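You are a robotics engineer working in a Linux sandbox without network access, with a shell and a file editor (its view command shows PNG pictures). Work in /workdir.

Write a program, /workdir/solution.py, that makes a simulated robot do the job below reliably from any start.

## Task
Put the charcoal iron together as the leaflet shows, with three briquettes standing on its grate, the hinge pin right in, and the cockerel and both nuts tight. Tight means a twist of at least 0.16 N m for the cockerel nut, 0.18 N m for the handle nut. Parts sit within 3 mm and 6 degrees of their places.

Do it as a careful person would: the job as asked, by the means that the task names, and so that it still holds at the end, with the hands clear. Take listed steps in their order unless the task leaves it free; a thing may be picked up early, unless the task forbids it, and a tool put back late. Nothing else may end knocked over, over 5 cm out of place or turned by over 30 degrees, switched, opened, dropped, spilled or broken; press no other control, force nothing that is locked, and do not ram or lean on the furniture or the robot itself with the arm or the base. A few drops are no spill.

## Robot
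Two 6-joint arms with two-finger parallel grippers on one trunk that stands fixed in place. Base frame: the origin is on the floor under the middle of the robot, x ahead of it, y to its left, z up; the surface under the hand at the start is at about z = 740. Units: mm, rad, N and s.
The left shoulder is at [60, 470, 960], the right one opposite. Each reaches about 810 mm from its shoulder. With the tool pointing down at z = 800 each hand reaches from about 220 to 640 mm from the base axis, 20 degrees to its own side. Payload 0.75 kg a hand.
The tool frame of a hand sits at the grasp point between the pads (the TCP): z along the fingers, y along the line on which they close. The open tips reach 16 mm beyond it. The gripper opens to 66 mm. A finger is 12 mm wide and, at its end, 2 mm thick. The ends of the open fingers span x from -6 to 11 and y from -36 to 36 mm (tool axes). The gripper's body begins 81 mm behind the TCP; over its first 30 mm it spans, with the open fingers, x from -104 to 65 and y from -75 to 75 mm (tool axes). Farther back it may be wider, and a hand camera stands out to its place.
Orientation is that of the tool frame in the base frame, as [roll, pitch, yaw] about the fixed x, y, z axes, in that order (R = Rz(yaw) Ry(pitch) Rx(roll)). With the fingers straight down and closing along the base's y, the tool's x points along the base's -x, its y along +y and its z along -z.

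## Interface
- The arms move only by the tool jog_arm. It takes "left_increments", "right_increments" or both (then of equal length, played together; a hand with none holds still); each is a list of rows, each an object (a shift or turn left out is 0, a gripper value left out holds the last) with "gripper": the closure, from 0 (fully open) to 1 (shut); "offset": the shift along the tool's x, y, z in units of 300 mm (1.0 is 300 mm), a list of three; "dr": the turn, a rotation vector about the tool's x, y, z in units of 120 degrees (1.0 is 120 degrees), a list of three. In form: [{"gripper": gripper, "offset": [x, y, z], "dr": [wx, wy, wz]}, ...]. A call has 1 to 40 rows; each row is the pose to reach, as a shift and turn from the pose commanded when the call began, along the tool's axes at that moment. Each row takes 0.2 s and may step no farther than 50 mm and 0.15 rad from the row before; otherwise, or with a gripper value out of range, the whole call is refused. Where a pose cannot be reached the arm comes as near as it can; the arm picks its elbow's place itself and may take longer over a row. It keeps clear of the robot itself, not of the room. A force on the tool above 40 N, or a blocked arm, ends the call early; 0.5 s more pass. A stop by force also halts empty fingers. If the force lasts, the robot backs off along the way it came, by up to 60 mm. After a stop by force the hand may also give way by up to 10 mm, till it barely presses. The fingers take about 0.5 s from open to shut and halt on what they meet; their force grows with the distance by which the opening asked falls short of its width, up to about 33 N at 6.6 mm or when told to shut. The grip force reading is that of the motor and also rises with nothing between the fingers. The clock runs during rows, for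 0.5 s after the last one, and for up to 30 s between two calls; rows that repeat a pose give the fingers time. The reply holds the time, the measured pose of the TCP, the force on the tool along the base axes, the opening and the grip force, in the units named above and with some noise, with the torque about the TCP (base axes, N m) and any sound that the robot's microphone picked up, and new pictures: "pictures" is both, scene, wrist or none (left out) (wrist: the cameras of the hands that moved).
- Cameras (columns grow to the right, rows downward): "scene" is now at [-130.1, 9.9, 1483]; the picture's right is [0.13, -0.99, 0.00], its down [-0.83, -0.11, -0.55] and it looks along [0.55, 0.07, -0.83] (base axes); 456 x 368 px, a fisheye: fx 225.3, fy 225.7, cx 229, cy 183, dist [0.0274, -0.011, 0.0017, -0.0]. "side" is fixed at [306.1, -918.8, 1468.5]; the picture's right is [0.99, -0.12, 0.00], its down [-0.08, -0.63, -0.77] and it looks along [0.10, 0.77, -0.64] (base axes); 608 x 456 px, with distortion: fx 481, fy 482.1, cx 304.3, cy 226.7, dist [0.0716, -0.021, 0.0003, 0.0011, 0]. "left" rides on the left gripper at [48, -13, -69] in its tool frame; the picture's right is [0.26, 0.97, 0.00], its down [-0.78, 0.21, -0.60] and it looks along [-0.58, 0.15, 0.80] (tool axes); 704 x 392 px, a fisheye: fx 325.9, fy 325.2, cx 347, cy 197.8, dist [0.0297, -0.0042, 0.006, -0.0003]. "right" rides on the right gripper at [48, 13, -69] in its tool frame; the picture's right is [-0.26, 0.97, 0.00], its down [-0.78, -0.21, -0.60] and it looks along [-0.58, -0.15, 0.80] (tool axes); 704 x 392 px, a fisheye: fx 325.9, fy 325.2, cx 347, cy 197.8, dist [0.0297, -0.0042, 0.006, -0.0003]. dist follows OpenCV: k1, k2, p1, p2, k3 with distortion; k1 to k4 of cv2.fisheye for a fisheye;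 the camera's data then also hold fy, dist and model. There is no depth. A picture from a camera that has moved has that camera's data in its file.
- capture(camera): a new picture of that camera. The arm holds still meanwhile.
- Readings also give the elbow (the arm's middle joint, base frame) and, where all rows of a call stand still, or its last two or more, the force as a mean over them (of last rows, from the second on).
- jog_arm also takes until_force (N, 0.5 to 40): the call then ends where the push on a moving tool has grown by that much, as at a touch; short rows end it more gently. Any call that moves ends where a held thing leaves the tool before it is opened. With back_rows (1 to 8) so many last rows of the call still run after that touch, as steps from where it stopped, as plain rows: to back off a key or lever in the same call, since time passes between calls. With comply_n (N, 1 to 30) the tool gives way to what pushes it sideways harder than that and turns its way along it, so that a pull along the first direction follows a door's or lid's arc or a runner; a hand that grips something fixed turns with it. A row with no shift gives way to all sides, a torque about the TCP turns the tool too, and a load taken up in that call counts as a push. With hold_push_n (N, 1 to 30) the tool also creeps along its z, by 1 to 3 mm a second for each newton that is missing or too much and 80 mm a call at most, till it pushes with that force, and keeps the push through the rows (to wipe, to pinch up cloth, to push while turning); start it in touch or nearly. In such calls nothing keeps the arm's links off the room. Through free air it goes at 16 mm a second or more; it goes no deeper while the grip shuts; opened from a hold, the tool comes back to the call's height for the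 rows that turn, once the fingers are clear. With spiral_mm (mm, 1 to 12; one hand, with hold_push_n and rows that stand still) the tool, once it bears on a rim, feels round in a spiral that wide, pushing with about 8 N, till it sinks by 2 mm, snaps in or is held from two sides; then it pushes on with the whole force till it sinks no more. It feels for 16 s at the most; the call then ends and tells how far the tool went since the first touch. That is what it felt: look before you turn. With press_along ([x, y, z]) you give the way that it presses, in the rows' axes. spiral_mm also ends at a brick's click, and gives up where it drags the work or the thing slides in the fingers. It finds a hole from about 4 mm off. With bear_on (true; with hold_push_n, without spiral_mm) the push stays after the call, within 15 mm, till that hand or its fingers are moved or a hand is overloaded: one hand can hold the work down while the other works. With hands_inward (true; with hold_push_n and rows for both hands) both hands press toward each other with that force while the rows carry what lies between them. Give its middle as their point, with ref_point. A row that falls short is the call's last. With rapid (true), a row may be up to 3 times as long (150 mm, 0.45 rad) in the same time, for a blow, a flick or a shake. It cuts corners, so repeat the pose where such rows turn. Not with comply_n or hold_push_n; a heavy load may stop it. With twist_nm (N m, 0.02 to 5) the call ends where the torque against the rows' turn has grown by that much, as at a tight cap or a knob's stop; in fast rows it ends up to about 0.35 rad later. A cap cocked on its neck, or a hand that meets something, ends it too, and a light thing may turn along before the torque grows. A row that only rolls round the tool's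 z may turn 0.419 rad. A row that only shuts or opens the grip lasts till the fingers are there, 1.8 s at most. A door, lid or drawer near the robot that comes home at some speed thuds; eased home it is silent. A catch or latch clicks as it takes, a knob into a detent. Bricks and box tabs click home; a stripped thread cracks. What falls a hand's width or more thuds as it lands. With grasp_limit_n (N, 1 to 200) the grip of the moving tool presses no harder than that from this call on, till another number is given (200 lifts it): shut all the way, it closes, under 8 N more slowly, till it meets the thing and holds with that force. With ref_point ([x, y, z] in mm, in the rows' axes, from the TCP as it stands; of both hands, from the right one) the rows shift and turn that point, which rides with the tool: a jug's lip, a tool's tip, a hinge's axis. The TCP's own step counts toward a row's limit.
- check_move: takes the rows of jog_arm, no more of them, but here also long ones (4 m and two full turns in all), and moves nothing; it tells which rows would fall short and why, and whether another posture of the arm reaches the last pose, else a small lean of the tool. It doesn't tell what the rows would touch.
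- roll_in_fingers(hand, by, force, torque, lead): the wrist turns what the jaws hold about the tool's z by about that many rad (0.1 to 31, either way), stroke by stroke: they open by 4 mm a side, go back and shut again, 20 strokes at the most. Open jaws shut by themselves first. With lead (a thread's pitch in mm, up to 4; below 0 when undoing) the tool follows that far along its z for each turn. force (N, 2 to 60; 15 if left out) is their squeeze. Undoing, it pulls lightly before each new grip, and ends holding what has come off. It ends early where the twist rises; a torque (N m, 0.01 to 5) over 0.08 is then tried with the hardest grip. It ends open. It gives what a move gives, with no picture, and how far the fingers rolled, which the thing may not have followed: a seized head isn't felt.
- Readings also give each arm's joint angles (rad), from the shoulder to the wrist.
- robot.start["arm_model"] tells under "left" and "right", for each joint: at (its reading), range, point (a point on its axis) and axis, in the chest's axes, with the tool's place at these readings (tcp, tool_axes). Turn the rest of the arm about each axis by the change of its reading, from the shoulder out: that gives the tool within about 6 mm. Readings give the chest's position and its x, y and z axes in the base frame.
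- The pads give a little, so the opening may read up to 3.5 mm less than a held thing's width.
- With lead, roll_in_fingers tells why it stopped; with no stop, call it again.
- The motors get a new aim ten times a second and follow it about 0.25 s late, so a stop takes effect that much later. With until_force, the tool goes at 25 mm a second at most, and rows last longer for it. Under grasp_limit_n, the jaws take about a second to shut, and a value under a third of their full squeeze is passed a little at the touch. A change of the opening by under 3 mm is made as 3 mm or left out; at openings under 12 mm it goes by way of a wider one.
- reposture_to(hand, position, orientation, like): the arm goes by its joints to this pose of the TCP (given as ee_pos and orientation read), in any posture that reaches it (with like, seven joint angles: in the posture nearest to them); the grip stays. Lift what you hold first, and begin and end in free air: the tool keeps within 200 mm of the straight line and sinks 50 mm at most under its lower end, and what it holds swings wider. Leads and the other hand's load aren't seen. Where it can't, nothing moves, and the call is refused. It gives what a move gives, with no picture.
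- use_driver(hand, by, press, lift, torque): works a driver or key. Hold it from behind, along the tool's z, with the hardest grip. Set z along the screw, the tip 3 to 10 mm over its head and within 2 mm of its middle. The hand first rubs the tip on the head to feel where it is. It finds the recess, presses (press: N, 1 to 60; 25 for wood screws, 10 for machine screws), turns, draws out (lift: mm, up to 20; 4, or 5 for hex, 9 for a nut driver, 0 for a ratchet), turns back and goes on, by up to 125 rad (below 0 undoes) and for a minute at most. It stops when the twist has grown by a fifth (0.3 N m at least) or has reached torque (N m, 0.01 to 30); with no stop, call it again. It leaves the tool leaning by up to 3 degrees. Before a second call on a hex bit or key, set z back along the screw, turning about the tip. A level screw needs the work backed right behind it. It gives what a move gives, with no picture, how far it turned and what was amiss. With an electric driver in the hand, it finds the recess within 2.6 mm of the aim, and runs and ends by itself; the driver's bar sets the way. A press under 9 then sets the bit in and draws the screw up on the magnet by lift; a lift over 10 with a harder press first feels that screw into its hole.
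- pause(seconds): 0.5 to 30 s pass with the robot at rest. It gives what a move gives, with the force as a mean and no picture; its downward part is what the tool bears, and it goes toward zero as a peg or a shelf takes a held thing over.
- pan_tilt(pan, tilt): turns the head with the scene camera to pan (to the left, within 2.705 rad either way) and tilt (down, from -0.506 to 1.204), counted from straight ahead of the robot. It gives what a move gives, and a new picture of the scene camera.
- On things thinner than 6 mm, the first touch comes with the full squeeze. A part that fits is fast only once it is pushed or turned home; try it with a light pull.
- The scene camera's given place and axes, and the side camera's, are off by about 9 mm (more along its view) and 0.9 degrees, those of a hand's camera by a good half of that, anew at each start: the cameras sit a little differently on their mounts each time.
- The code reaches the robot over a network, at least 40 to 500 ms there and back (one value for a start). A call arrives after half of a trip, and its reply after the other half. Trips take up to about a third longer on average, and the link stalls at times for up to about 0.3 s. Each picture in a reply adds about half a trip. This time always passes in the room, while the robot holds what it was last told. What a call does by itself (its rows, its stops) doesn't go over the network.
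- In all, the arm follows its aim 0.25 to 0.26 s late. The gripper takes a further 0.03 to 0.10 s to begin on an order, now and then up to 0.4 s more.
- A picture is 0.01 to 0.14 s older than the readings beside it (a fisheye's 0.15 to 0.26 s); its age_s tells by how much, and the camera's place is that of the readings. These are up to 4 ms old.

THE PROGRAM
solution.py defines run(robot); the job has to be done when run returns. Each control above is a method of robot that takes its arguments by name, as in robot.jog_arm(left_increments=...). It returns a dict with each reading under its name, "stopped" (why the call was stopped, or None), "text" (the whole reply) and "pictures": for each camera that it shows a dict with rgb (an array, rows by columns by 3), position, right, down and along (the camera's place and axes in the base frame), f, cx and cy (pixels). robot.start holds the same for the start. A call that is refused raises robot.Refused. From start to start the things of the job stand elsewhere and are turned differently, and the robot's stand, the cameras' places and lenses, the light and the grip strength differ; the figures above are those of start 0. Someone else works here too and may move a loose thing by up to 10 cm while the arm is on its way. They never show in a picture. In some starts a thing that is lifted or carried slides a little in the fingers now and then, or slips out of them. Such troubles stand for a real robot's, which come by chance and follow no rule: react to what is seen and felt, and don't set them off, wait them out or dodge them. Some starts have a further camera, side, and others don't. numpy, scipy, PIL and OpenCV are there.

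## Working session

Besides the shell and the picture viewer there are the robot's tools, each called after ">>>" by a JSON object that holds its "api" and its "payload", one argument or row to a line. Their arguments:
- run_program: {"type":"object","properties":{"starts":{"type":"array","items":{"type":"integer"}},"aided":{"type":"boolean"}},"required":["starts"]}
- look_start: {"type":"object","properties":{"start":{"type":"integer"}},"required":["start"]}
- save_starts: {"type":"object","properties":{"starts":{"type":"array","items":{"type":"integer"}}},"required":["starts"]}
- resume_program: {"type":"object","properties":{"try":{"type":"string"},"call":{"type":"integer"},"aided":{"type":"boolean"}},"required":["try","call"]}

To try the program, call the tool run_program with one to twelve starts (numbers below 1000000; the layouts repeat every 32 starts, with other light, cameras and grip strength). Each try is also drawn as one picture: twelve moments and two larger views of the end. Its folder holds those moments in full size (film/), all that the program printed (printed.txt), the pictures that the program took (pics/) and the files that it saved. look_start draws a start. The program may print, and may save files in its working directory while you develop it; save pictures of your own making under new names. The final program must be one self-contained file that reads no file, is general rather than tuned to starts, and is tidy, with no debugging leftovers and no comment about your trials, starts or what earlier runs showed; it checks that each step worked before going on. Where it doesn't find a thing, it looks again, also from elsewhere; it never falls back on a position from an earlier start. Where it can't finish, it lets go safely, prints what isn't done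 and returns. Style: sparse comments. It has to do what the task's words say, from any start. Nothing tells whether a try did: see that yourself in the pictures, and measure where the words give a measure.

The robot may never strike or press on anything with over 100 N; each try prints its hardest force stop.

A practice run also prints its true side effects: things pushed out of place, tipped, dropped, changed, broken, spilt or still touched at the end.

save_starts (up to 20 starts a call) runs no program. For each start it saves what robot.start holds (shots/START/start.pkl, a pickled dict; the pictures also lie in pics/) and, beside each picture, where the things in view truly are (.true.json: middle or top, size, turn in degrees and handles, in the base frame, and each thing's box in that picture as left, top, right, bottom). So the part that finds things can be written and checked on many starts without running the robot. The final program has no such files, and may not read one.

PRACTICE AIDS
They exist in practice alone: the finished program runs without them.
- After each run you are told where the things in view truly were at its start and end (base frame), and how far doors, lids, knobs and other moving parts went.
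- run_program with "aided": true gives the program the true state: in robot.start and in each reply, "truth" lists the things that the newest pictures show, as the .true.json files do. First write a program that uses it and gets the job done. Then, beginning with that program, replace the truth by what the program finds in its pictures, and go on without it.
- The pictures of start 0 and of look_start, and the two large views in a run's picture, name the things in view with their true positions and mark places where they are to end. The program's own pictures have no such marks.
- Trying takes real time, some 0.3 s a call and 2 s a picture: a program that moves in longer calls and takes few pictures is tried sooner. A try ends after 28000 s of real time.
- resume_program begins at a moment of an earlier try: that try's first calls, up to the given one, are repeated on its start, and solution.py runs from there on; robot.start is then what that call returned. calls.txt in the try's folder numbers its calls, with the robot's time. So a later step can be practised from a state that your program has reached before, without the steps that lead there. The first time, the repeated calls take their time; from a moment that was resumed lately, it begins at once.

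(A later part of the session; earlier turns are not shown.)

```bash
cd /workdir; cat src/f_world.py src/g_kinds.py
```

```text
# What is known of the things on the table

CELL = 3.0
GRID = np.stack(np.meshgrid(np.arange(201, 840, CELL), np.arange(-780, 780, CELL), TABLE), -1)[:, :, 0]


def cell_of(P):
    return (P[..., :2] - GRID[0, 0, :2]) / CELL


class Kind:
    """A sort of part: how it looks, how it can lie, which turns leave it the same, and how it can be held."""

    def __init__(self, name, shape, tone, rests, count=1, same=(), grips=(), squeeze=40):
        self.name, self.shape, self.tone, self.count, self.squeeze = name, shape, tone, count, squeeze
        self.middle = frame(shape.centre)
        self.same = np.array([self.middle @ S @ inv(self.middle) for S in same] or [np.eye(4)])
        self.grips = [g for group in grips for g in group]
        self.rests = []
        coloured = shape.edges[shape.tone == tone, :2].reshape(-1, 3)
        for R, period in rests:
            T = frame(R=R[:3, :3]) @ frame(-(coloured.min(0) + coloured.max(0)) / 2)
            self.rests.append((shift(z=R[2, 3] - carry(T, shape.corners)[:, 2].min()) @ T, period))


class Thing:
    """A part at a pose in the frame of its parent, which is an arm, another thing or, as None, the robot."""

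    def __init__(self, kind, local, slot):
        self.kind, self.shape, self.local, self.slot = kind, kind.shape, local, slot
        self.parent, self.grip, self.misses = None, None, 0

    @property
    def pose(self):
        return self.local if self.parent is None else self.parent.pose @ self.local

    @property
    def centre(self):
        return carry(self.pose, self.shape.centre)

    def doubt(self, mm, degrees):
        """A covariance in the thing's frame, given about its centre in the robot's axes or, if held, about the pads."""
        A = adjoint(inv(self.local) @ PAD if isinstance(self.parent, Arm) else inv(self.pose) @ frame(self.centre))
        return A @ spread(mm, degrees) @ A.T


class World:
    def __init__(self, robot):
        self.arms = Arm(robot, "left", 0), Arm(robot, "right", 12)
        self.things, self.tints = [], {}
        self.inland = np.full(GRID.shape[:2], 255, np.uint8)
        self.bounds = np.array([(0, -570, TABLE + 150), (690, 570, 2000)])
        self.P = np.zeros((24 + 6 * 24,) * 2)
        for arm in self.arms:
            self.P[arm.slot, arm.slot] = np.diag((np.array([1, 1, 1, 3, 3, 3]) * DEG) ** 2)
            self.P[arm.mount_slot, arm.mount_slot] = spread((3, 3, 5.5), 0.3)

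    def all(self, kind):
        return [t for t in self.things if t.kind is kind]

    def add(self, kind, pose, mm, degrees):
        taken = {t.slot.start for t in self.things}
        first = next(i for i in range(24, len(self.P), 6) if i not in taken)
        thing = Thing(kind, pose, slice(first, first + 6))
        self.things.append(thing)
        self.put(thing, None, pose, mm, degrees)
        return thing

    def put(self, thing, parent, local, mm, degrees):
        thing.parent, thing.local = parent, local
        self.P[thing.slot] = self.P[:, thing.slot] = 0
        self.loosen(thing, mm, degrees)

    def loosen(self, thing, mm, degrees):
        self.P[thing.slot, thing.slot] += thing.doubt(mm, degrees)

    def hand_over(self, thing, parent):
        """Ties a thing to another parent where it is."""
        J, local = self.jacobian(thing), thing.pose
        if parent is not None:
            local = inv(parent.pose) @ local
            J = J - adjoint(inv(local)) @ self.jacobian(parent)
        A = np.eye(len(self.P))
        A[thing.slot] = J
        self.P = A @ self.P @ A.T
        thing.parent, thing.local = parent, local

    def jacobian(self, item, read=None):
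        J = np.zeros((6, len(self.P)))
        if isinstance(item, Arm):
            J[:, item.slot] = item.jacobian((item.read if read is None else read) + item.offsets)
        elif item is not None:
            J = adjoint(inv(item.local)) @ self.jacobian(item.parent)
            J[:, item.slot] += np.eye(6)
        return J

    def correct(self, J, error, noise):
        gain = np.linalg.solve(J @ self.P @ J.T + noise, J @ self.P).T
        x = gain @ error
        self.P = self.P - gain @ (J @ self.P)
        self.P = (self.P + self.P.T) / 2
        for arm in self.arms:
            arm.offsets, arm.mount = arm.offsets + x[arm.slot], arm.mount @ twist(x[arm.mount_slot])
        for thing in self.things:
            thing.local = thing.local @ twist(x[thing.slot])

    def remember(self):
        return self.P.copy(), [(a, a.offsets, a.mount) for a in self.arms], [(t, t.local) for t in self.things]

    def restore(self, memory):
        self.P, self.things = memory[0].copy(), [t for t, _ in memory[2]]
        for arm, offsets, mount in memory[1]:
            arm.offsets, arm.mount = offsets, mount
        for thing, local in memory[2]:
            thing.local = local

    # Seeing

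    def camera(self, view):
        return forward(view.arm.side, view.read + view.arm.offsets) @ view.arm.mount

    def open_view(self, arm):
        """Prepares the newest picture of a hand, in which its own fingers tell where the camera sits."""
        view = View(arm.reply["pictures"][arm.name], self.tints.get(arm.name))
        self.tints[arm.name] = view.tint
        view.arm, view.read, view.seen = arm, arm.read, {}
        view.fingers = finger_shape(round(max(arm.gap, 0), 1))
        if arm.held is None and arm.gap > 60:
            J = np.zeros((6, len(self.P)))
            J[:, arm.mount_slot] = -adjoint(arm.mount)
            fit = view.seek(view.fingers, inv(arm.mount), J @ self.P @ J.T + spread(0.3, 0.05), pitch=8)
            if fit.score > 0.4 and fit.doubt < 25:
                self.correct(J, fit.error, fit.noise + spread(0.2, 0.3))
        view.whole = copy.copy(view)
        view.free = view.free * ~view.covered([(view.fingers, inv(arm.mount))], 0.9)
        return view

    def match(self, view, thing, mm=0.8, degrees=0.8, use=True):
        """Fits a thing in a picture, and learns from the fit if it is a good one."""
        back = inv(self.camera(view))
        T = back @ thing.pose
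        others = [(t.shape, back @ t.pose) for t in self.things if t is not thing]
        others = [(s, U) for s, U in others if overlap(s, U, thing.shape, T)]
        lens = view
        if thing.parent is view.arm:
            lens, others = view.whole, others + [(view.fingers, inv(view.arm.mount))]
        J = adjoint(inv(view.arm.mount)) @ self.jacobian(view.arm, view.read)
        J[:, view.arm.mount_slot] += np.eye(6)
        J = self.jacobian(thing) - adjoint(inv(T)) @ J
        S = J @ self.P @ J.T
        fit = lens.seek(thing.shape, T, S + thing.doubt(mm, degrees), others)
        loose = np.sqrt(np.trace(S[:3, :3])) > 12
        fit.good = fit.score > 0.33 + 0.1 * loose and fit.share > 0.15 + 0.3 * loose and fit.count > 25 and fit.doubt < 20
        if fit.good and use:
            sight = thing.shape.centre - inv(T)[:3, 3]
            noise = fit.noise + thing.doubt(0.15 + 0.0005 * norm(sight), 0.1 + 6 / thing.shape.radius)
            noise[:3, :3] += np.outer(sight, sight) * (0.001 + 0.14 / thing.shape.radius) ** 2
            if fit.error @ np.linalg.solve(S + noise, fit.error) > 25:
                self.loosen(thing, 2 * mm, 2 * degrees)
            self.correct(J, fit.error, noise)
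            view.seen[thing] = fit
        return fit

    def ground(self, kind, xy):
        """The height of what a thing at xy lies on, and whether it surely lies flat there."""
        for board in self.all(BOARD) if kind.shape.radius < 80 else ():
            beyond = (abs(carry(inv(board.pose), np.r_[xy, TABLE])[:2]) - [80, 125]).max()
            if beyond < kind.shape.radius:
                return TABLE + 8 * (beyond < 0), False
        return TABLE, kind not in (PIN, SHIELD, COCKEREL)

    def mask_known(self, views):
        for view in views:
            back = inv(self.camera(view))
            known = [(t.shape, back @ t.pose) for t in self.things if t.kind is not BOARD]
            view.unexplained = view.free * ~view.covered(known + [(PLATFORM, back)], 3)

    def plan_of(self, views, tone, height):
        """A map of the table: how well the pictures agree on a colour that no known thing explains."""
        like, weight = np.zeros(GRID.shape[:2]), np.full(GRID.shape[:2], 0.02)
        for view in views:
            Q = carry(inv(self.camera(view)), GRID + height * Z)
            uv = view.project(Q)
            w = view.shows(uv) * pick(view.unexplained, uv) * (300 / norm(Q, axis=2)) ** 3
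            like += w * pick(view.like[tone], uv)
            weight += w
        return np.uint8(255 * like / weight)

    def map_room(self, views):
        """Finds the table's top and the leaflet that stands on it."""
        self.mask_known(views)
        bare, middle, options = self.plan_of(views, BARE, 0), shift(450), []
        for yaw in np.arange(-8, 8.1, 0.5):
            T = middle @ turn(Z, yaw) @ inv(middle)
            turned = np.pad(pick(bare, cell_of(carry(T, GRID))), ((1, 1), (0, 0)))
            along, across = np.gradient(turned[130:390, :60].mean(0)), np.gradient(turned[:, 40:170].mean(1))[1:-1]
            edges = GRID[0, along.argmax(), 0], GRID[across.argmax(), 0, 1], GRID[across.argmin(), 0, 1]
            options.append((2 * along.max() + np.ptp(across), edges, T))
        _, (front, right, left), T = max(options, key=lambda option: option[0])
        x, y, _ = carry(inv(T), GRID).transpose(2, 0, 1)
        self.inland = np.uint8(np.clip(np.min([x - front, y - right, left - y], 0), 0, 255))
        self.bounds = np.array([(0, right - 20, TABLE), (900, left + 20, 2000)])
        if left > shoulder(-1)[1] + 160:
            self.arms[0].low = LOW
        paper = self.plan_of(views, STEEL, 2)
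        x, y, yaw = mesh(np.arange(500, 820, 5), np.arange(-350, 351, 10), np.arange(-40, 41, 2))
        feet = shift(x, y, TABLE) @ turn(Z, yaw)
        along = np.outer(np.linspace(-195, 195, 14), Y)
        ends = np.outer([-222, 222] * 2, Y) + np.outer([10, 10, 25, 25], X)
        front, behind, beside = (pick(paper, cell_of(carry(feet, P))).mean(1) for P in (along - 6 * X, along + 6 * X, ends))
        score = behind - front - 0.2 * beside
        if score.max() > 0.25:
            self.add(LEAFLET, feet[score.argmax()], 0, 0)

    def clues(self, views, tone, size):
        """Places on the table, likeliest first, where something of this colour is not yet accounted for."""
        height = 25 if tone == IRON else 13
        like = np.float32(self.plan_of(views, tone, height)) / 255
        like = np.where(self.inland > 9, like, cv2.blur(like * (self.inland > 9), (5, 5)))
        like = cv2.GaussianBlur(like, (0, 0), size / 4 / CELL) - cv2.GaussianBlur(like, (0, 0), size / CELL)
        if tone == STEEL:
            like += np.max([self.plan_of(views, BORE, z + board) for z in (SHORT, LONG) for board in (0, 8)], 0) / 255 \
                * (self.inland > 3)
        peaks = np.argwhere((like >= cv2.dilate(like, np.ones((int(size / CELL) | 1,) * 2))) & (like > 0.12))
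        return [GRID[i] + height * Z for i in sorted(map(tuple, peaks), key=lambda i: -like[i])]

    def guesses(self, kinds, point, views):
        """Poses of these kinds near a point that suit the picture with the best look at it, best first."""
        def clearness(view):
            Q = carry(inv(self.camera(view)), point + np.c_[circle(0.7 * size, 12), np.zeros(12)])
            return view.shows(view.project(Q)).mean() ** 2 / norm(Q[0]) ** 2

        size = max(kind.shape.radius for kind in kinds)
        found = []
        for view in sorted(views, key=clearness, reverse=True)[:2]:
            camera = self.camera(view)
            back = inv(camera)
            unsure = np.sqrt(np.trace(self.P[view.arm.slot, view.arm.slot]))
            for kind in kinds:
                radius = kind.shape.radius
                reach = view.f[0] * ((0.5 * radius + 6) / norm(point - camera[:3, 3]) + min(unsure, 0.06))
                best = []
                for rest, period in kind.rests:
                    for yaw in np.arange(0, period, 10 if radius > 50 else 15):
                        T = shift(*point[:2], self.ground(kind, point[:2])[0]) @ turn(Z, yaw) @ rest
                        best += [(*hit, T) for hit in view.scan(kind.shape, back @ T, reach, keep=1)]
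                for score, U, T in sorted(best, key=lambda b: -b[0])[:3]:
                    centre = carry(T, kind.shape.centre)
                    ray = camera[:3, :3] @ carry(U, kind.shape.centre)
                    moved = camera[:3, 3] + ray * (centre[2] - camera[2, 3]) / ray[2] - centre
                    found.append((score, kind, frame(moved) @ T, view))
        return sorted([f for f in found if f[0] > 0.3], key=lambda f: -f[0])

    def try_guess(self, kind, pose, first, views):
        """Adds a thing on trial and rates how well all the pictures bear it out."""
        flat = self.ground(kind, carry(pose, kind.shape.centre)[:2])[1]
        thing = self.add(kind, pose, (1, 1, 0.3 if flat else 3), (0.2, 0.2, 7) if flat else (4, 4, 8))
        camera = self.jacobian(first.arm, first.read)
        self.loosen(thing, (4 + np.sqrt(np.trace((camera @ self.P @ camera.T)[:3, :3]))) * np.array([1, 1, 0]), 0)
        fits = [self.match(first, thing)]
        thing.rating = 0.0
        if fits[0].good:
            rest = sorted(views, key=lambda v: (v.arm is not first.arm, norm(self.camera(v)[:3, 3] - thing.centre)))
            fits += [self.match(v, thing) for v in rest if v is not first]
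            weights = np.array([f.count * f.share for f in fits])
            thing.rating = weights @ [f.score for f in fits] / (weights.sum() + 0.35 * kind.shape.radius)
        return thing

    def discover(self, kinds, views, patience=1):
        """Looks in the pictures for those of these kinds that are still missing."""
        def missing():
            return [kind for kind in kinds if len(self.all(kind)) < kind.count]

        def taken(point):
            return any(t.shape.depth(carry(inv(t.pose), [point - 12 * Z]))[0] < 6 for t in self.things if t.kind.tone == tone)

        if not missing():
            return
        self.mask_known(views)
        tone, size = kinds[0].tone, min(np.ptp(kind.shape.corners, axis=0)[:2].min() for kind in missing())
        likely = []
        for point in self.clues(views, tone, size)[:patience * (4 + 3 * len(kinds))]:
            if not missing() or taken(point):
                continue
            before, trials = self.remember(), []
            for _, kind, pose, view in self.guesses(missing(), point, views)[:6]:
                trials.append((self.try_guess(kind, pose, view, views).rating, kind, pose, view, point))
                self.restore(before)
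            best = max(trials, key=lambda trial: trial[0], default=[0])
            if DEBUG and trials: print('   ', point, best[1].name, round(best[0], 2))
            if best[0] > 0.6:
                self.try_guess(*best[1:4], views)
            elif best[0] > 0.42:
                likely.append(best)
        for _, kind, pose, view, point in sorted(likely, key=lambda trial: -trial[0]):
            before = self.remember()
            if kind in missing() and not taken(point) and self.try_guess(kind, pose, view, views).rating < 0.4:
                self.restore(before)


def overlap(a, A, b, B):
    """Whether shape a at A can hide some of shape b at B from the origin."""
    p, q = carry(A, a.centre), carry(B, b.centre)
    wide = np.arcsin(min(a.radius / norm(p), 1)) + np.arcsin(min(b.radius / norm(q), 1))
    return norm(p) - a.radius < norm(q) + b.radius and (angle(p, q) * DEG < wide or norm(p) < a.radius)


# How the parts lie and how they are held

class Grip:
    """The tool's pose T in a part's frame. Only a final grip suits the assembly; the others serve to move the part."""

    def __init__(self, T, width, final=True, cost=0.0, pads=PAD):
        self.T, self.width, self.final, self.cost, self.pads = T, width, final, cost, pads
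        self.opening, self.release = min(round(width) + 10, OPEN), round(width) + 5


def pinch(point, width, pitches, depths=(10,), across=0, final=None, flips=(0, 180), axial=False, cost=0.0):
    """Grips that close along a part's y axis, turned by across, and are pitched about that line.

    The point lies so deep in the fingers, whose tips are at 16. The pitches in final suit the assembly.
    """
    pads = [shift(0 if axial else 3.4, 0, depth) for depth in depths]
    return [Grip(frame(point) @ turn(Z, across) @ turn(Y, pitch) @ DOWN @ turn(Z, flip) @ inv(P), width,
                 final is None or pitch in final, cost + 0.15 * (P[2, 3] - depths[0]), P)
            for pitch in pitches for flip in flips for P in pads]


def spins(step, over=False):
    return [turn(X, flip) @ turn(Z, yaw) for flip in (0, 180)[:1 + over] for yaw in range(0, 360, step)]


def wall_grips():
    leans = range(-45, 46, 15)
    grips = [pinch((WALL / 2, 0, RIM - 9), WALL, leans, (7,), 90)]
    for s in BOTH:
        grips.append(pinch((-12, s * 38, 87), 7.5, leans, (7,), cost=0.2))
        for x in (31.5, 73.5, 115.5, 149):
            slope = heading(np.array([2, half_width(x + 1) - half_width(x - 1)]))
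            grips.append(pinch((x, s * (half_width(x) - WALL / 2), RIM - 9), WALL, leans, (7,), s * slope))
    return grips


def sleeve_kind(name, length):
    return Kind(name, sleeve_shape(length), STEEL, [(UPRIGHT, 1), (turn(X, 90), 180)], 2, spins(15, True),
                [pinch((0, 0, length - 9), 16.2, (0, 15, 30, 45), final=(0, 15)),
                 pinch((0, 0, length - 9), 16.2, (45, 60, 90), (13,), final=())])


UPRIGHT = np.eye(4)
LEANS = (0, -15, 15, -30, 30, -42, 42)
BODY = Kind("body", body_shape(), IRON, [(UPRIGHT, 360)], grips=wall_grips())
COVER = Kind("lid", lid_shape(), IRON, [(UPRIGHT, 360)], grips=[
    pinch((x, 0, 11), 15.4, [pitch], flips=[flip], cost=(x - 74) / 20)
    for x, pitch, flip in ((74, -4, 180), (82, -8, 180), (82, 12, 0), (90, 8, 0))])
GRATE = Kind("grate", grate_shape(), IRON, [(UPRIGHT, 360)], grips=[
    pinch((77.5, 0, 46), 51.9, LEANS, (6,), 90), pinch((101.7, 0, 46), 25.2, LEANS, (6,), final=(), cost=1.5)])
BRIQUETTE = Kind("briquette", briquette_shape(), IRON, [(UPRIGHT, 60), (turn(X, 90), 180)], 3, spins(60, True), [
    pinch((0, 0, 36), 32.9, (0, 15, 30, 45), (8,)), pinch((0, 0, 30), 38, (45, 90), (7,), 90, final=(), cost=1)], 15)
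SHUTTER = Kind("shutter", shutter_shape(), BRASS, [(UPRIGHT, 360)], grips=[
    pinch((40, 0, 8.7), 17.6, (25, 35, 45), (12.8,)), pinch((40, 0, 8.7), 17.6, (0, -20, -40), (12.8,), final=()),
    pinch((23, 0, 1.3), 41.6, (0,), (15.2,), final=(), cost=2)])
PIN = Kind("hinge pin", pin_shape(), BRASS, [(turn(Y, 90), 360)], 1, spins(15), [
    pinch((0, 0, 4.5), 16, [90], (10.5, 12), flips=[180]), pinch((0, 0, 7), 16, (105, 120), (10.5, 12), flips=[180]),
    pinch((0, 0, 7.5), 16, (60, 90, 120), (10.5, 12), final=())])
COCKEREL = Kind("cockerel", cockerel_shape(), BRASS, [(UPRIGHT, 360), (turn(X, 100), 360), (turn(X, -100), 360)], grips=[
    pinch((0, 0, 33), 7, (0,), axial=True), pinch((0, 0, 30), 7, (-25, 25), final=()),
    pinch((0, 0, 33), 32, (-130, -100, -75, -60, -52, 52, 60, 75, 100, 130), (12, 14), 90, final=())])
SHORT_SLEEVE, LONG_SLEEVE = sleeve_kind("short sleeve", SHORT), sleeve_kind("long sleeve", LONG)
SHIELD = Kind("shield", shield_shape(), BRASS, [(shift(z=18), 180), (UPRIGHT, 180)], 1, spins(180, True), [
    pinch((0, 0, 1), 54, (0, 15, 30, 42), (11, 15.3), final=(0, 15, 30))])
HANDLE = Kind("handle", handle_shape(), RED, [(UPRIGHT, 180)], 1, spins(180, True), [
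    pinch((0, 0, 11.5), 23.2, (0, 15, 30, 42), (8, 10), final=(0, 15, 30))])
NUT = Kind("nut", nut_shape(), BRASS, [(UPRIGHT, 1)], 2, spins(15), [
    pinch((0, 0, 10), 25.4, (0,), (8.5,), flips=(0,), axial=True), pinch((0, 0, 10), 25.4, (15, 30, 42), final=())])
BOARD = Kind("board", board_shape(), WOOD, [(UPRIGHT, 360)])
STAND = Kind("stand", stand_shape(), WOOD, [(UPRIGHT, 180)])
LEAFLET = Kind("leaflet", leaflet_shape(), BARE, [])
FAMILIES = [[BODY, COVER, GRATE], [BOARD], [SHIELD], [BRIQUETTE], [HANDLE], [PIN, COCKEREL, SHUTTER, NUT],
            [SHORT_SLEEVE, LONG_SLEEVE]]
FIXED = (BOARD, STAND, LEAFLET)
DEBUG = False


class Step:
    """A step of the leaflet.

    The part begins to mate at entry mm from its seat along way_out, with its point tip, and is let go at drop mm.
    Each row of swerve is such a distance, a shift along the iron and a tilt across it.
    """

    def __init__(self, kind, seat, entry, way_out=Z, drop=0.0, tip=(0, 0, 0), swerve=((0, 0, 0),)):
        self.kind, self.seat, self.entry, self.way_out, self.drop, self.tip = kind, seat, entry, way_out, drop, frame(tip)
        self.swerve = np.transpose(swerve)
        self.way = np.array([self.pose(out) for out in np.linspace(drop, entry + 25, int(entry / 20) + 3)])

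    @property
    def number(self):
        return STEPS.index(self)

    def pose(self, out):
        ahead, tilt = (np.interp(out, self.swerve[0], row) for row in self.swerve[1:])
        return frame(out * self.way_out + ahead * X) @ self.seat @ turn(Y, tilt)


def on_studs(kind, height, xs=STUDS, drop=0.0):
    return [Step(kind, shift(x, 0, RIM + height), STUD_TOP - height, drop=drop) for x in xs]


STEPS = [Step(SHUTTER, shift(-0.4, 0, 16.5) @ turn(Y, -90), 30,
              swerve=[(5, 0, 0), (15, 1, 0), (25, 2.2, -3), (33, 2.2, -3), (42, -3, -3), (55, -9, -3)]),
         Step(GRATE, shift(5, 0, FLOOR), RIM - FLOOR - 5.9, tip=(80, 0, 6)),
         *(Step(BRIQUETTE, shift(5 + x, 0, FLOOR + 9.5) @ turn(Z, 30), 48) for x in BAYS[::-1]),
         Step(COVER, shift(z=RIM), 17, tip=(85, 0, 0)),
         Step(PIN, shift(HINGE_X, -LUG - 16, HINGE_Z) @ turn(X, -90), 88, -Y, tip=(0, 0, 100)),
         Step(COCKEREL, shift(FRONT_STUD, 0, RIM + LID), FRONT_TOP - RIM - LID),
         *on_studs(SHORT_SLEEVE, LID, drop=6), *on_studs(SHIELD, LID + SHORT, [np.mean(STUDS)], 10),
         *on_studs(LONG_SLEEVE, LID + SHORT + 2), *on_studs(HANDLE, LID + SHORT + 2 + LONG, [np.mean(STUDS)]),
         *on_studs(NUT, LID + SHORT + 2 + LONG + 23)]
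```

```bash
cd /workdir; cat src/h_shop.py src/i_plan.py
```

```text
# Moving the hands among the things, and looking at them

def separation(a, A, pitch, b, B):
    """The gap between shape a at each of the poses A and shape b at B."""
    T = inv(B) @ A
    gap = b.distance(carry(T, a.centre[None])) - a.radius
    near = gap < 25
    if near.any():
        gap[near] = np.minimum(b.distance(carry(T[near], a.skin(pitch))), a.distance(carry(inv(T[near]), b.corners)))
    return gap


class Shop(World):
    def __init__(self, robot):
        super().__init__(robot)
        self.parked, self.last_view, self.lost = set(), None, []

    def gaps(self, arm, tools, opening, load=None, skip=()):
        """The room that a hand and its load have at each pose, by obstacle; None is the table and the walls."""
        parts = [(finger_shape(round(opening)), tools, 5, 0), (palm_shape(arm.side), tools, 14, 3)]
        if load:
            parts.append((load.shape, tools @ load.local, 7, 0))
        obstacles = {t: (t.shape, t.pose) for t in self.things if t is not load and t not in skip}
        obstacles[PLATFORM] = PLATFORM, np.eye(4)
        gaps = {key: np.min([separation(a, A, pitch, *obstacle) - margin for a, A, pitch, margin in parts], 0)
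                for key, obstacle in obstacles.items()}
        corners = np.concatenate([carry(A, a.corners) for a, A, *_ in parts], 1)
        gaps[None] = np.minimum(corners - self.bounds[0], self.bounds[1] - corners).min((1, 2))
        return gaps

    def room(self, arm, tools, opening, load=None, skip=()):
        return np.min(list(self.gaps(arm, tools, opening, load, skip).values()), 0)

    def route(self, arm, end, opening):
        """The joints along a free way up, across and down."""
        def room(path):
            return self.room(arm, forward(arm.side, path), opening, arm.held).min()

        start, step = arm.goal, 32 if arm.held else 44
        ends = forward(arm.side, [start, end])
        first, last = np.minimum([room([start]), room([end])], 4) - 1
        best = -12, None
        for detour in ([], [PARKED]):
            for level in (0, 820, 860, 900, 950, 1000, 1060):
                raised = arm.solve(shift(z=np.maximum(level - ends[:, 2, 3], 0)) @ ends)[0]
                a, b = (np.clip(q, arm.low + arm.offsets, HIGH + arm.offsets) if abs(q - p).max() < 1.5 else p
                        for q, p in zip(raised, (start, end)))
                corners = [a, *detour, b]
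                up, down = arm.between(start, a, step, True), arm.between(b, end, step, True)
                across = np.concatenate([[a], *(arm.between(*leg, step) for leg in zip(corners, corners[1:]))])
                spare = min(room(up) - first, room(down) - last, room(across) - 15)
                best = max(best, (spare, [*up, *across[1:], *down]), key=lambda option: option[0])
                if spare >= 0:
                    return best[1]
            if best[0] > -5:
                break
        if best[1] is None:
            raise Trouble("no free way for the hand")
        return best[1]

    def go(self, arm, T, opening=None, **options):
        arm.regain_step()
        arm.unlearn()
        arm.follow(self.route(arm, arm.solve(T)[0], arm.gap if arm.held else max(arm.opening, opening or 0)), opening, **options)
        self.require_free(arm)

    def require_free(self, arm):
        if arm.halted:
            raise Trouble(f"the {arm.name} arm was halted: {arm.reply['stopped'] or 'out of reach'}")

    def park(self, arm):
        if arm not in self.parked:
            self.go(arm, forward(arm.side, PARKED))
            self.parked.add(arm)

    def stoop(self, arm):
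        """An upper arm that leans back comes forward turned away from the wall and its shelf."""
        if arm.read[1] < min(arm.low[1] - 0.1, 0):
            arm.regain_step()
            corners = [arm.goal, np.r_[1.05, arm.goal[1:]], np.r_[1.05, PARKED[1:]]]
            arm.follow(np.concatenate([arm.between(*leg, 35) for leg in zip(corners, corners[1:])]))

    def travel(self, arm, T, opening=None):
        """Takes a hand to a pose for a look, with the other one out of the way."""
        self.park(self.arms[arm.side < 0])
        self.parked.discard(arm)
        self.go(arm, T, opening, rest=3, pictures="wrist")

    def snap(self, arm):
        if arm.name not in arm.reply["pictures"]:
            arm.play([arm.goal], rest=2, pictures="wrist")
        moved = abs(arm.read - arm.read_at_picture).sum()
        self.P[arm.slot, arm.slot] += np.eye(6) * (0.08 * DEG) ** 2 * (moved + 0.03)
        self.last_view = self.open_view(arm)
        arm.read_at_picture, arm.reply = arm.read, dict(arm.reply, pictures={})
        return self.last_view

    def look(self, arm, *wanted, only=False):
        """Updates all that shows in a new picture, and tells whether the wanted things are seen in it."""
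        view = self.snap(arm)
        eye = self.camera(view)[:3, 3]
        for thing in sorted(self.things, key=lambda t: norm(t.centre - eye) / t.shape.radius):
            if not only and thing.kind is not LEAFLET and thing not in wanted and thing is not arm.held:
                fit = self.match(view, thing)
                plain = fit.share > 0.7 and fit.count > 70 and thing.parent is None
                thing.misses = 0 if fit.good else thing.misses + plain
        seen = [self.spot(view, thing) for thing in wanted if thing is not arm.held]
        if arm.held:
            seen.append(self.spot(view, arm.held) or arm.held not in wanted)
        for thing in [t for t in self.things if t.misses > 1 and t.kind not in FIXED]:
            self.lose(thing)
        TRACE(self, 'look', view, wanted, seen)
        return all(seen)

    def spot(self, view, thing):
        """Fits a thing that matters now, also if it has shifted somewhat."""
        if thing.parent is view.arm:
            slight, wide = ((0.15, 0.05, 0.15), (0.1, 0.4, 0.1)), ((4, 0.5, 4), (2, 12, 2))
        else:
            slight, wide = ((0.2, 0.2, 0.05), (0.05, 0.05, 0.2)), ((7, 7, 0.3), (0.3, 0.3, 10))
        self.loosen(thing, *slight)
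        before = self.remember()
        near = self.match(view, thing)
        if near.good and near.score > 0.6 and near.doubt < 8:
            return True
        after = self.remember()
        self.restore(before)
        self.loosen(thing, *wide)
        far = self.match(view, thing)
        if far.good and far.score > max(0.42, near.good * near.score + 0.09):
            return True
        self.restore(after)
        return near.good and near.score > 0.38

    def lose(self, thing):
        TRACE(self, 'lost', thing)
        if isinstance(thing.parent, Arm):
            thing.parent.held = None
        self.lost.append(thing.centre)
        self.things.remove(thing)

    def outlook(self, arm, point, distance, earlier):
        """A free tool pose from which the camera sees a point from above, unlike the earlier pictures."""
        yaw, lean, toward, farther = mesh(np.arange(-180, 180, 20), [10, 24, 38], np.arange(0, 360, 45), [1, 1.3, 1.7])
        R = attitude(yaw, lean, toward)
        camera = R @ arm.mount
        sight = camera[:, :3, :3] @ unit(np.array([0, -0.08, 1]))
        T = frame(point - (distance * farther)[:, None] * sight - camera[:, :3, 3], R[:, :3, :3])
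        q, slack = arm.solve(T)
        cost = 4 * (1 + sight[:, 2]) + 1.5 * farther + 0.25 * norm(q - arm.joints, axis=1) + 0.01 / np.maximum(slack, 0.01)
        for view in earlier:
            cost += 0.6 * np.exp(-norm(q - view.read, axis=1) ** 2 / 0.5) * (view.arm is arm)
            cost += np.exp(-norm((T @ arm.mount - self.camera(view))[:, :3, 3], axis=1) / 60)
        order = [i for i in np.argsort(cost) if slack[i] > 0.1]
        for i in range(0, len(order), 40):
            batch = T[order[i:i + 40]]
            free = self.room(arm, batch, OPEN, arm.held) > 20
            if free.any():
                return batch[free.argmax()]
        return None

    def glance(self, point, distance, views, arm=None):
        arm = arm or self.arms[int(point[1] < 0)]
        T = self.outlook(arm, np.r_[point[:2], TABLE], distance, views)
        if T is not None:
            self.travel(arm, T, None if arm.held else OPEN)
            views.append(self.snap(arm))

    def missing(self):
        return [kind for family in FAMILIES for kind in family if len(self.all(kind)) < kind.count]

    def survey(self, distance, aside=0):
        """Pictures of the whole table."""
        views = []
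        for arm in self.arms:
            for x, y in ((340, 470), (600, 480), (620, 260), (360, 250), (340, 30), (540, -10), (470, 140)):
                self.glance(np.array([x + aside, -arm.side * (y + aside)]), distance, views, arm)
        return views

    def identify(self, views, patience=1):
        for family in FAMILIES:
            self.discover(family, views, patience)
        for shield in self.all(SHIELD):
            if shield.parent is None and shield.centre[2] > TABLE + 13 and not self.all(STAND):
                self.add(STAND, shift(*shield.centre[:2], TABLE) @ turn(Z, heading(shield.pose[:, 0])), (2, 2, 0.3), (0.2, 0.2, 2))
        TRACE(self, 'identify', views)

    def first_survey(self):
        self.park(self.arms[1])
        self.stoop(self.arms[0])
        views = self.survey(340)
        for family in FAMILIES[:2]:
            self.discover(family, views)
        self.map_room(views)
        self.identify(views)
        self.identify(views, 2)
        if self.missing():
            self.identify(views + self.survey(250, 40), 2)

    def recover_lost(self):
        """Looks for the things that were not where they had been, first around there."""
        for point in self.lost:
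            views = [self.last_view]
            for distance, dx, dy in ((280, 0, 0), (330, 0, 0), (250, 70, 70), (250, -70, -70), (250, 70, -70), (250, -70, 70)):
                if self.missing():
                    self.glance(point[:2] + [dx, dy], distance, views)
                    for thing in self.things:
                        if thing.kind is not LEAFLET:
                            self.match(views[-1], thing)
                    self.identify(views[-3:])
        self.lost = []

    def need(self, kind):
        """A loose thing of this kind."""
        for attempt in range(3):
            self.recover_lost()
            loose = [t for t in self.all(kind) if not isinstance(t.parent, Thing)]
            if loose:
                return min(loose, key=lambda t: (t.parent is None, norm(t.centre - [350, 0, TABLE])))
            if attempt < 2:
                self.identify(self.survey(300 - 70 * attempt, 60 * attempt - 30), 3)
        raise Trouble(f"the {kind.name} was not found")


# Planning grips, and where the heavy body is dragged to

LIFTS = shift(z=np.array([0, 12, 30, 55]))
FIRST_LOOK = shift(z=40), shift(z=-65)
BENCH = np.arange(290, 460, 15), np.arange(-150, 151, 15), np.arange(-180, 180, 12)
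UNCHECKED = 0.7
RELAY = {COVER: 16, SHIELD: 16, GRATE: 6}  # what it costs to set a part down and take it anew
FOOTING, GYRATION = np.array([95.0, 0, 0]), 65.0


def effort(arm, tools, opening):
    """What tool poses cost by reach, lean and view, apart from the things around; infinite if impossible."""
    cost = np.full(tools.shape[:-2], np.inf)
    sane = (tools[..., 2, 2] < -0.3) & (abs(tools[..., 2, 1]) < 0.55)
    T = tools[sane]
    q, slack = arm.solve(T)
    w = opening / 2 + 2
    P = carry(T, [(-1.5, w, 16), (-1.5, -w, 16), (8.4, w, 16), (8.4, -w, 16), (67, 13 * arm.side, -57), (-109, 0, -89),
                  (-109, 0, -150), (-29, 78, -78), (-29, -78, -78), (29, 78, -78), (29, -78, -78)])
    clear = np.minimum(P[..., 2] - TABLE, np.maximum(P[..., 0] - 185, P[..., 2] - 835)).min(-1)
    sight = T[:, 2, :3] @ [-0.45, 0, 0.89]
    cost[sane] = np.where((slack > 0.04) & (clear > 0.3), 0.1 / (abs(slack) + 0.05) + 2 * (1 + T[:, 2, 2])
                          + 0.7 * (1 + sight) + 0.03 * abs(q[:, 5]), np.inf)
    return cost


def cheapest_chain(cost, grip_cost, fee, ending):
    """The cheapest places and grips, in turn, from place 0 to an ending, with up to two stops."""
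    after, options, plans = ending, [], []
    for _ in range(3):
        put = (cost + after[:, None]).argmin(0)
        onward = cost + grip_cost + cost[put, np.arange(len(put))] + after[put]
        options.insert(0, (onward.argmin(1), put))
        chain, place = [], 0
        for grips, places in options:
            chain += [(place, grips[place]), (places[grips[place]], grips[place])]
            place = chain[-1][0]
        plans.append((onward[0].min(), chain))
        after = fee + onward.min(1)
    return min(plans, key=lambda plan: plan[0])


def footprint(P):
    """Roughly the distance of points, in the iron's frame, from the body as seen from above."""
    rear = np.where(P[..., 2] > 10, -22, 0)
    return np.maximum(abs(P[..., 1]) - half_width(P[..., 0]), np.maximum(rear - P[..., 0], P[..., 0] - 220))


@lru_cache(None)
def pulls(x, y):
    """How the body slides, step by step, when it is pulled in various directions at a point."""
    arm = np.array([x, y, 0]) - FOOTING
    a = (heading(arm) + np.arange(-105, 106, 15)) * DEG
    v = np.c_[np.cos(a), np.sin(a), 0 * a]
    spin = np.cross(arm, v) / GYRATION ** 2
    step = twist(np.c_[v, spin] / norm(v + np.cross(spin, arm), axis=1)[:, None])
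    step = np.linalg.matrix_power(step, 15)
    return frame(FOOTING) @ np.stack([np.linalg.matrix_power(step, n) for n in range(1, 17)], 1) @ frame(-FOOTING)


class Planner(Shop):
    def __init__(self, robot):
        super().__init__(robot)
        self.reserved, self.shunned, self.failures = [], [], Counter()

    def loose_things(self):
        return [t for t in self.things if t.parent is None and t.kind not in (*FIXED, BODY, SHIELD)]

    def spots(self, thing):
        """Free poses on the table where a thing could be set down, and what each costs."""
        free = np.uint8(self.inland > 16)
        for P in self.reserved + self.shunned + [carry(t.pose, t.shape.corners) for t in self.things if t is not thing]:
            cv2.fillConvexPoly(free, cv2.convexHull(np.int32(cell_of(P).round())), 0)
        space = np.uint8(np.minimum(CELL * cv2.distanceTransform(free, cv2.DIST_L2, 3), 255))
        places = shift(*mesh(np.arange(280, 640, 30), np.arange(-540, 541, 30)), TABLE)
        places = places[pick(space, cell_of(places[:, :3, 3])) * 255 > 18]
        poses, fees = [], []
        for rank, (rest, period) in enumerate(r for r in thing.kind.rests if carry(r[0], thing.shape.corners)[:, 2].min() < 1):
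            T = (places[:, None] @ turn(Z, np.arange(0, period, 30)) @ rest).reshape(-1, 4, 4)
            room = 255 * pick(space, cell_of(carry(T, thing.shape.skin(15)))).min(1)
            poses.append(T[room > 12])
            fees.append(1.5 + (rank > 0) + 8 / room[room > 12] + norm(carry(poses[-1], thing.shape.centre) - thing.centre, axis=1) / 500)
        return np.concatenate(poses), np.concatenate(fees)

    def hindrance(self, arm, thing, pose, grip, way, skip):
        """What the things around add to the cost of a grip at a pose, and the gaps to them."""
        tool = pose @ grip.T
        tools = way @ tool
        q, slack = arm.solve(tools)
        if slack.min() < 0.01 or abs(np.diff(q, axis=0)).max() > 1.5:
            return np.inf, {}
        if way is LIFTS:
            tools = np.concatenate([tools, [FIRST_LOOK[0] @ tool @ FIRST_LOOK[1]]])
        opening = grip.opening if way is LIFTS else grip.release
        gaps = {key: gap.min() for key, gap in self.gaps(arm, tools, opening, skip=[thing]).items()}
        least = min(gap + 1.5 * (key is None or key in self.all(BOARD)) + 6 * (key is None) for key, gap in gaps.items() if key not in skip)
        return np.inf if least < 1.5 or gaps[None] < 0.2 else 2 * max(1 - least / 8, 0) ** 2 + 0.05 / (slack.min() + 0.05), gaps

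    @lru_cache(None)
    def grips(self, kind, arm):
        """The grips in which the hand keeps off the part itself."""
        return [g for g in kind.grips if min(
            separation(shape, g.T[None], 4, kind.shape, np.eye(4))[0] - margin
            for shape, margin in ((finger_shape(g.opening), 0.2), (palm_shape(arm.side), 2))) > 0]

    def plan(self, thing, goal, way=None, skip=()):
        """The grips and puts that take a thing to its goal or, if no way in is given, aside to wait for that."""
        kind = thing.kind
        holds = [(arm, grip) for arm in self.arms for grip in self.grips(kind, arm)]
        grip_cost = [grip.cost + self.failures[arm, grip] for arm, grip in holds]
        if thing.parent:
            holds.append((thing.parent, Grip(inv(thing.local), thing.grip.width, thing.grip.final)))
            grip_cost.append(0)
        for stops in (False, True)[way is None:]:
            spots, fees = self.spots(thing) if stops else (np.zeros((0, 4, 4)), np.zeros(0))
            poses = np.concatenate([[thing.pose, goal], spots])[:, None] @ kind.same
            cost = np.stack([effort(arm, poses @ grip.T, grip.opening) for arm, grip in holds], -1)
            cost[1, :, [not grip.final for _, grip in holds]] = np.inf
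            cost, checked = cost + UNCHECKED, {}
            if thing.parent:
                cost[0], cost[0, 0, -1], checked[0, 0, len(holds) - 1] = np.inf, 0, {}
            least, fee = cost.min(1), np.r_[np.inf, np.inf, fees]
            ending = np.r_[np.inf, 0, fees + np.inf]
            if way is None:
                ending = fee + (least + np.minimum(least[1], 2 + RELAY.get(kind, 3)))[:, :len(holds) - bool(thing.parent)].min(1)
            for _ in range(500):
                total, chain = cheapest_chain(least, np.array(grip_cost), fee, ending)
                chain = [(place, cost[place, :, hold].argmin(), hold) for place, hold in chain]
                fresh = [link for link in chain if link not in checked]
                if total > (40 if stops else 6.5):
                    break
                if not fresh:
                    return [SimpleNamespace(arm=holds[h][0], grip=holds[h][1], same=kind.same[s], pose=poses[p, s],
                                            gaps=checked[p, s, h]) for p, s, h in chain]
                p, s, h = fresh[0]
                extra, checked[p, s, h] = self.hindrance(holds[h][0], thing, poses[p, s], holds[h][1], way if p == 1 else LIFTS, skip)
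                cost[p, s, h] += extra - UNCHECKED
                least[p, h] = cost[p, :, h].min()
        return None

    def bench_costs(self, steps):
        """What these steps of the assembly would cost with the body at each pose of a grid."""
        x, y, yaw = mesh(*BENCH)
        poses = shift(x, y, TABLE) @ turn(Z, yaw) @ frame(-FOOTING)
        room, crowd = self.obstruction(poses)
        total = np.where(room > 12, 0.0, np.inf)
        for step in sorted(steps, key=lambda s: s.kind not in (COVER, SHIELD, PIN)):
            kind, live = step.kind, np.isfinite(total)
            built = [(BODY.shape, np.eye(4))] + [(s.kind.shape, s.seat) for s in STEPS[:step.number]]
            things = [t for t in self.all(kind) if t.parent is None]
            costs = []
            for arm in self.arms:
                grips = np.array([g.T for g in self.grips(kind, arm) if g.final])
                pick_up = np.mean([np.minimum(effort(arm, (t.pose @ kind.same)[:, None] @ grips, 30).min(0), 1 + RELAY.get(kind, 3))
                                   for t in things] or np.zeros((1, len(grips))), 0)
                holds = step.way[0] @ kind.same[::1 + len(kind.same) // 20, None] @ grips
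                holds, pick_up = holds.reshape(-1, 4, 4), np.tile(pick_up, len(holds))
                hand = finger_shape(kind.grips[0].release), palm_shape(arm.side)
                use = np.flatnonzero((holds[:, 2, 2] < (-0.9 if kind in (SHORT_SLEEVE, LONG_SLEEVE) else -0.3))
                                     & (np.min([separation(part, holds, 8, *other) for part in hand for other in built], 0) > 1.5))
                use = use[::1 + len(use) // 14]
                tools = poses[live, None, None] @ np.stack([holds[use], step.way[-1] @ inv(step.way[0]) @ holds[use]])
                costs.append((effort(arm, tools, 30).max(1) + pick_up[use]).min(1))
            total[live] += np.min(costs, 0)
        total = (total - total.min()).reshape([len(r) for r in BENCH])
        return total + 0.4 * uniform_filter(np.minimum(total, 20), 3, mode=("nearest", "nearest", "wrap"))

    def obstruction(self, poses):
        """For poses of the body: the room from the table's edge and what must stay, and the loose things too near."""
        loose, back = self.loose_things(), inv(poses)
        room = 255 * pick(self.inland, cell_of(carry(poses, np.c_[mirrored(STATIONS[::2], WIDTHS[::2]), np.zeros(8)]))).min(-1) + 2
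        crowd = np.zeros(room.shape, int)
        for thing in self.things:
            if thing.kind is not BODY:
                P = carry(thing.pose, thing.shape.skin(14))
                P = P[P[:, 2] < TABLE + 110]
                P[:, 2] = TABLE + 30 * (thing.kind is not BOARD)
                near = norm((carry(poses, FOOTING) - thing.centre)[..., :2], axis=-1) < thing.shape.radius + 150
                gap = np.full(room.shape, 99.0)
                gap[near] = footprint(carry(back[near], np.unique((P / 8).round(), axis=0) * 8)).min(-1)
                if thing in loose:
                    crowd |= (gap < 20) << loose.index(thing)
                else:
                    room = np.minimum(room, gap)
        return room, crowd

    def drags(self, pose, banned):
        """The single drags of the body from a pose, with their costs and the loose things in their way."""
        found, least = [], min(self.obstruction(pose[None])[0][0] - 1, 12)
        for arm in self.arms:
            best = {}
            for grip in self.grips(BODY, arm):
                if (arm, grip) not in banned and np.isfinite(effort(arm, pose @ grip.T, grip.opening)):
                    best.setdefault(tuple(carry(grip.T, [3.4, 0, 7])[:2].round()), []).append(grip)
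            for point, grips in best.items():
                paths = pose @ pulls(*point)
                tools = paths @ np.array([g.T for g in grips])[:, None, None]
                jumps = abs(np.diff(arm.solve(tools)[0], axis=2, prepend=arm.solve(tools[:, :, :1])[0])).max(-1) > 1
                cost = np.maximum.accumulate(np.where(jumps, np.inf, effort(arm, tools, 15)), 2)
                room, crowd = self.obstruction(paths)
                crowd, which = np.bitwise_or.accumulate(crowd, 1), cost.argmin(0)
                cost = cost.min(0) + 1 + 0.03 * np.arange(16) + 0.6 * (abs(np.arange(15) - 7) > 6)[:, None]
                found += [SimpleNamespace(arm=arm, grip=grips[which[i, n]], path=paths[i, :n + 1], cost=cost[i, n], crowd=crowd[i, n])
                          for i, n in np.argwhere(np.isfinite(cost) & (np.minimum.accumulate(room, 1) > least))]
        return found

    def plan_drags(self, pose, bench, banned):
        """The drags, if any, that are worth their cost."""
        x, y, yaw = mesh(*BENCH)
        good = np.argsort(bench.ravel())[:400:2]

        def worth(poses):
            at = np.c_[carry(poses, FOOTING)[:, :2], heading(poses[..., 0])]
            cell = np.int32(((at - [r[0] for r in BENCH]) / [15, 15, 12]).round()) % [999, 999, 30]
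            there = np.where((cell < bench.shape).all(1), bench[tuple(np.minimum(cell, np.array(bench.shape) - 1).T)], np.inf)
            way = np.hypot(at[:, :1] - x[good], at[:, 1:2] - y[good]) / 60 + abs(wrap(at[:, 2:] - yaw[good])) / 40
            return there, (bench.ravel()[good] + way).min(1)

        beam = [(0.0, 0, [], pose)]
        best = worth(pose[None])[0][0] - 0.8, []
        for _ in range(4):
            reached = [(cost + d.cost + 1.5 * int(d.crowd & ~crowd).bit_count(), crowd | d.crowd, steps + [d], d.path[-1])
                       for cost, crowd, steps, start in beam if cost + 1.3 < best[0] for d in self.drags(start, banned)]
            if not reached:
                break
            costs, (there, hope) = np.array([r[0] for r in reached]), worth(np.array([r[3] for r in reached]))
            best = min(best, ((costs + there).min(), reached[(costs + there).argmin()][2]), key=lambda plan: plan[0])
            beam = []
            for i in np.argsort(costs + hope):
                if all(norm((reached[i][3] - other[3])[:2] @ [[0, 200], [0, 0], [0, 0], [1, 1]], axis=0).max() > 50 for other in beam):
                    beam.append(reached[i])
                if len(beam) == 6:
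                    break
        if not np.isfinite(best[0]):
            raise Trouble("no way was found to bring the body within reach")
        return best[1]
```

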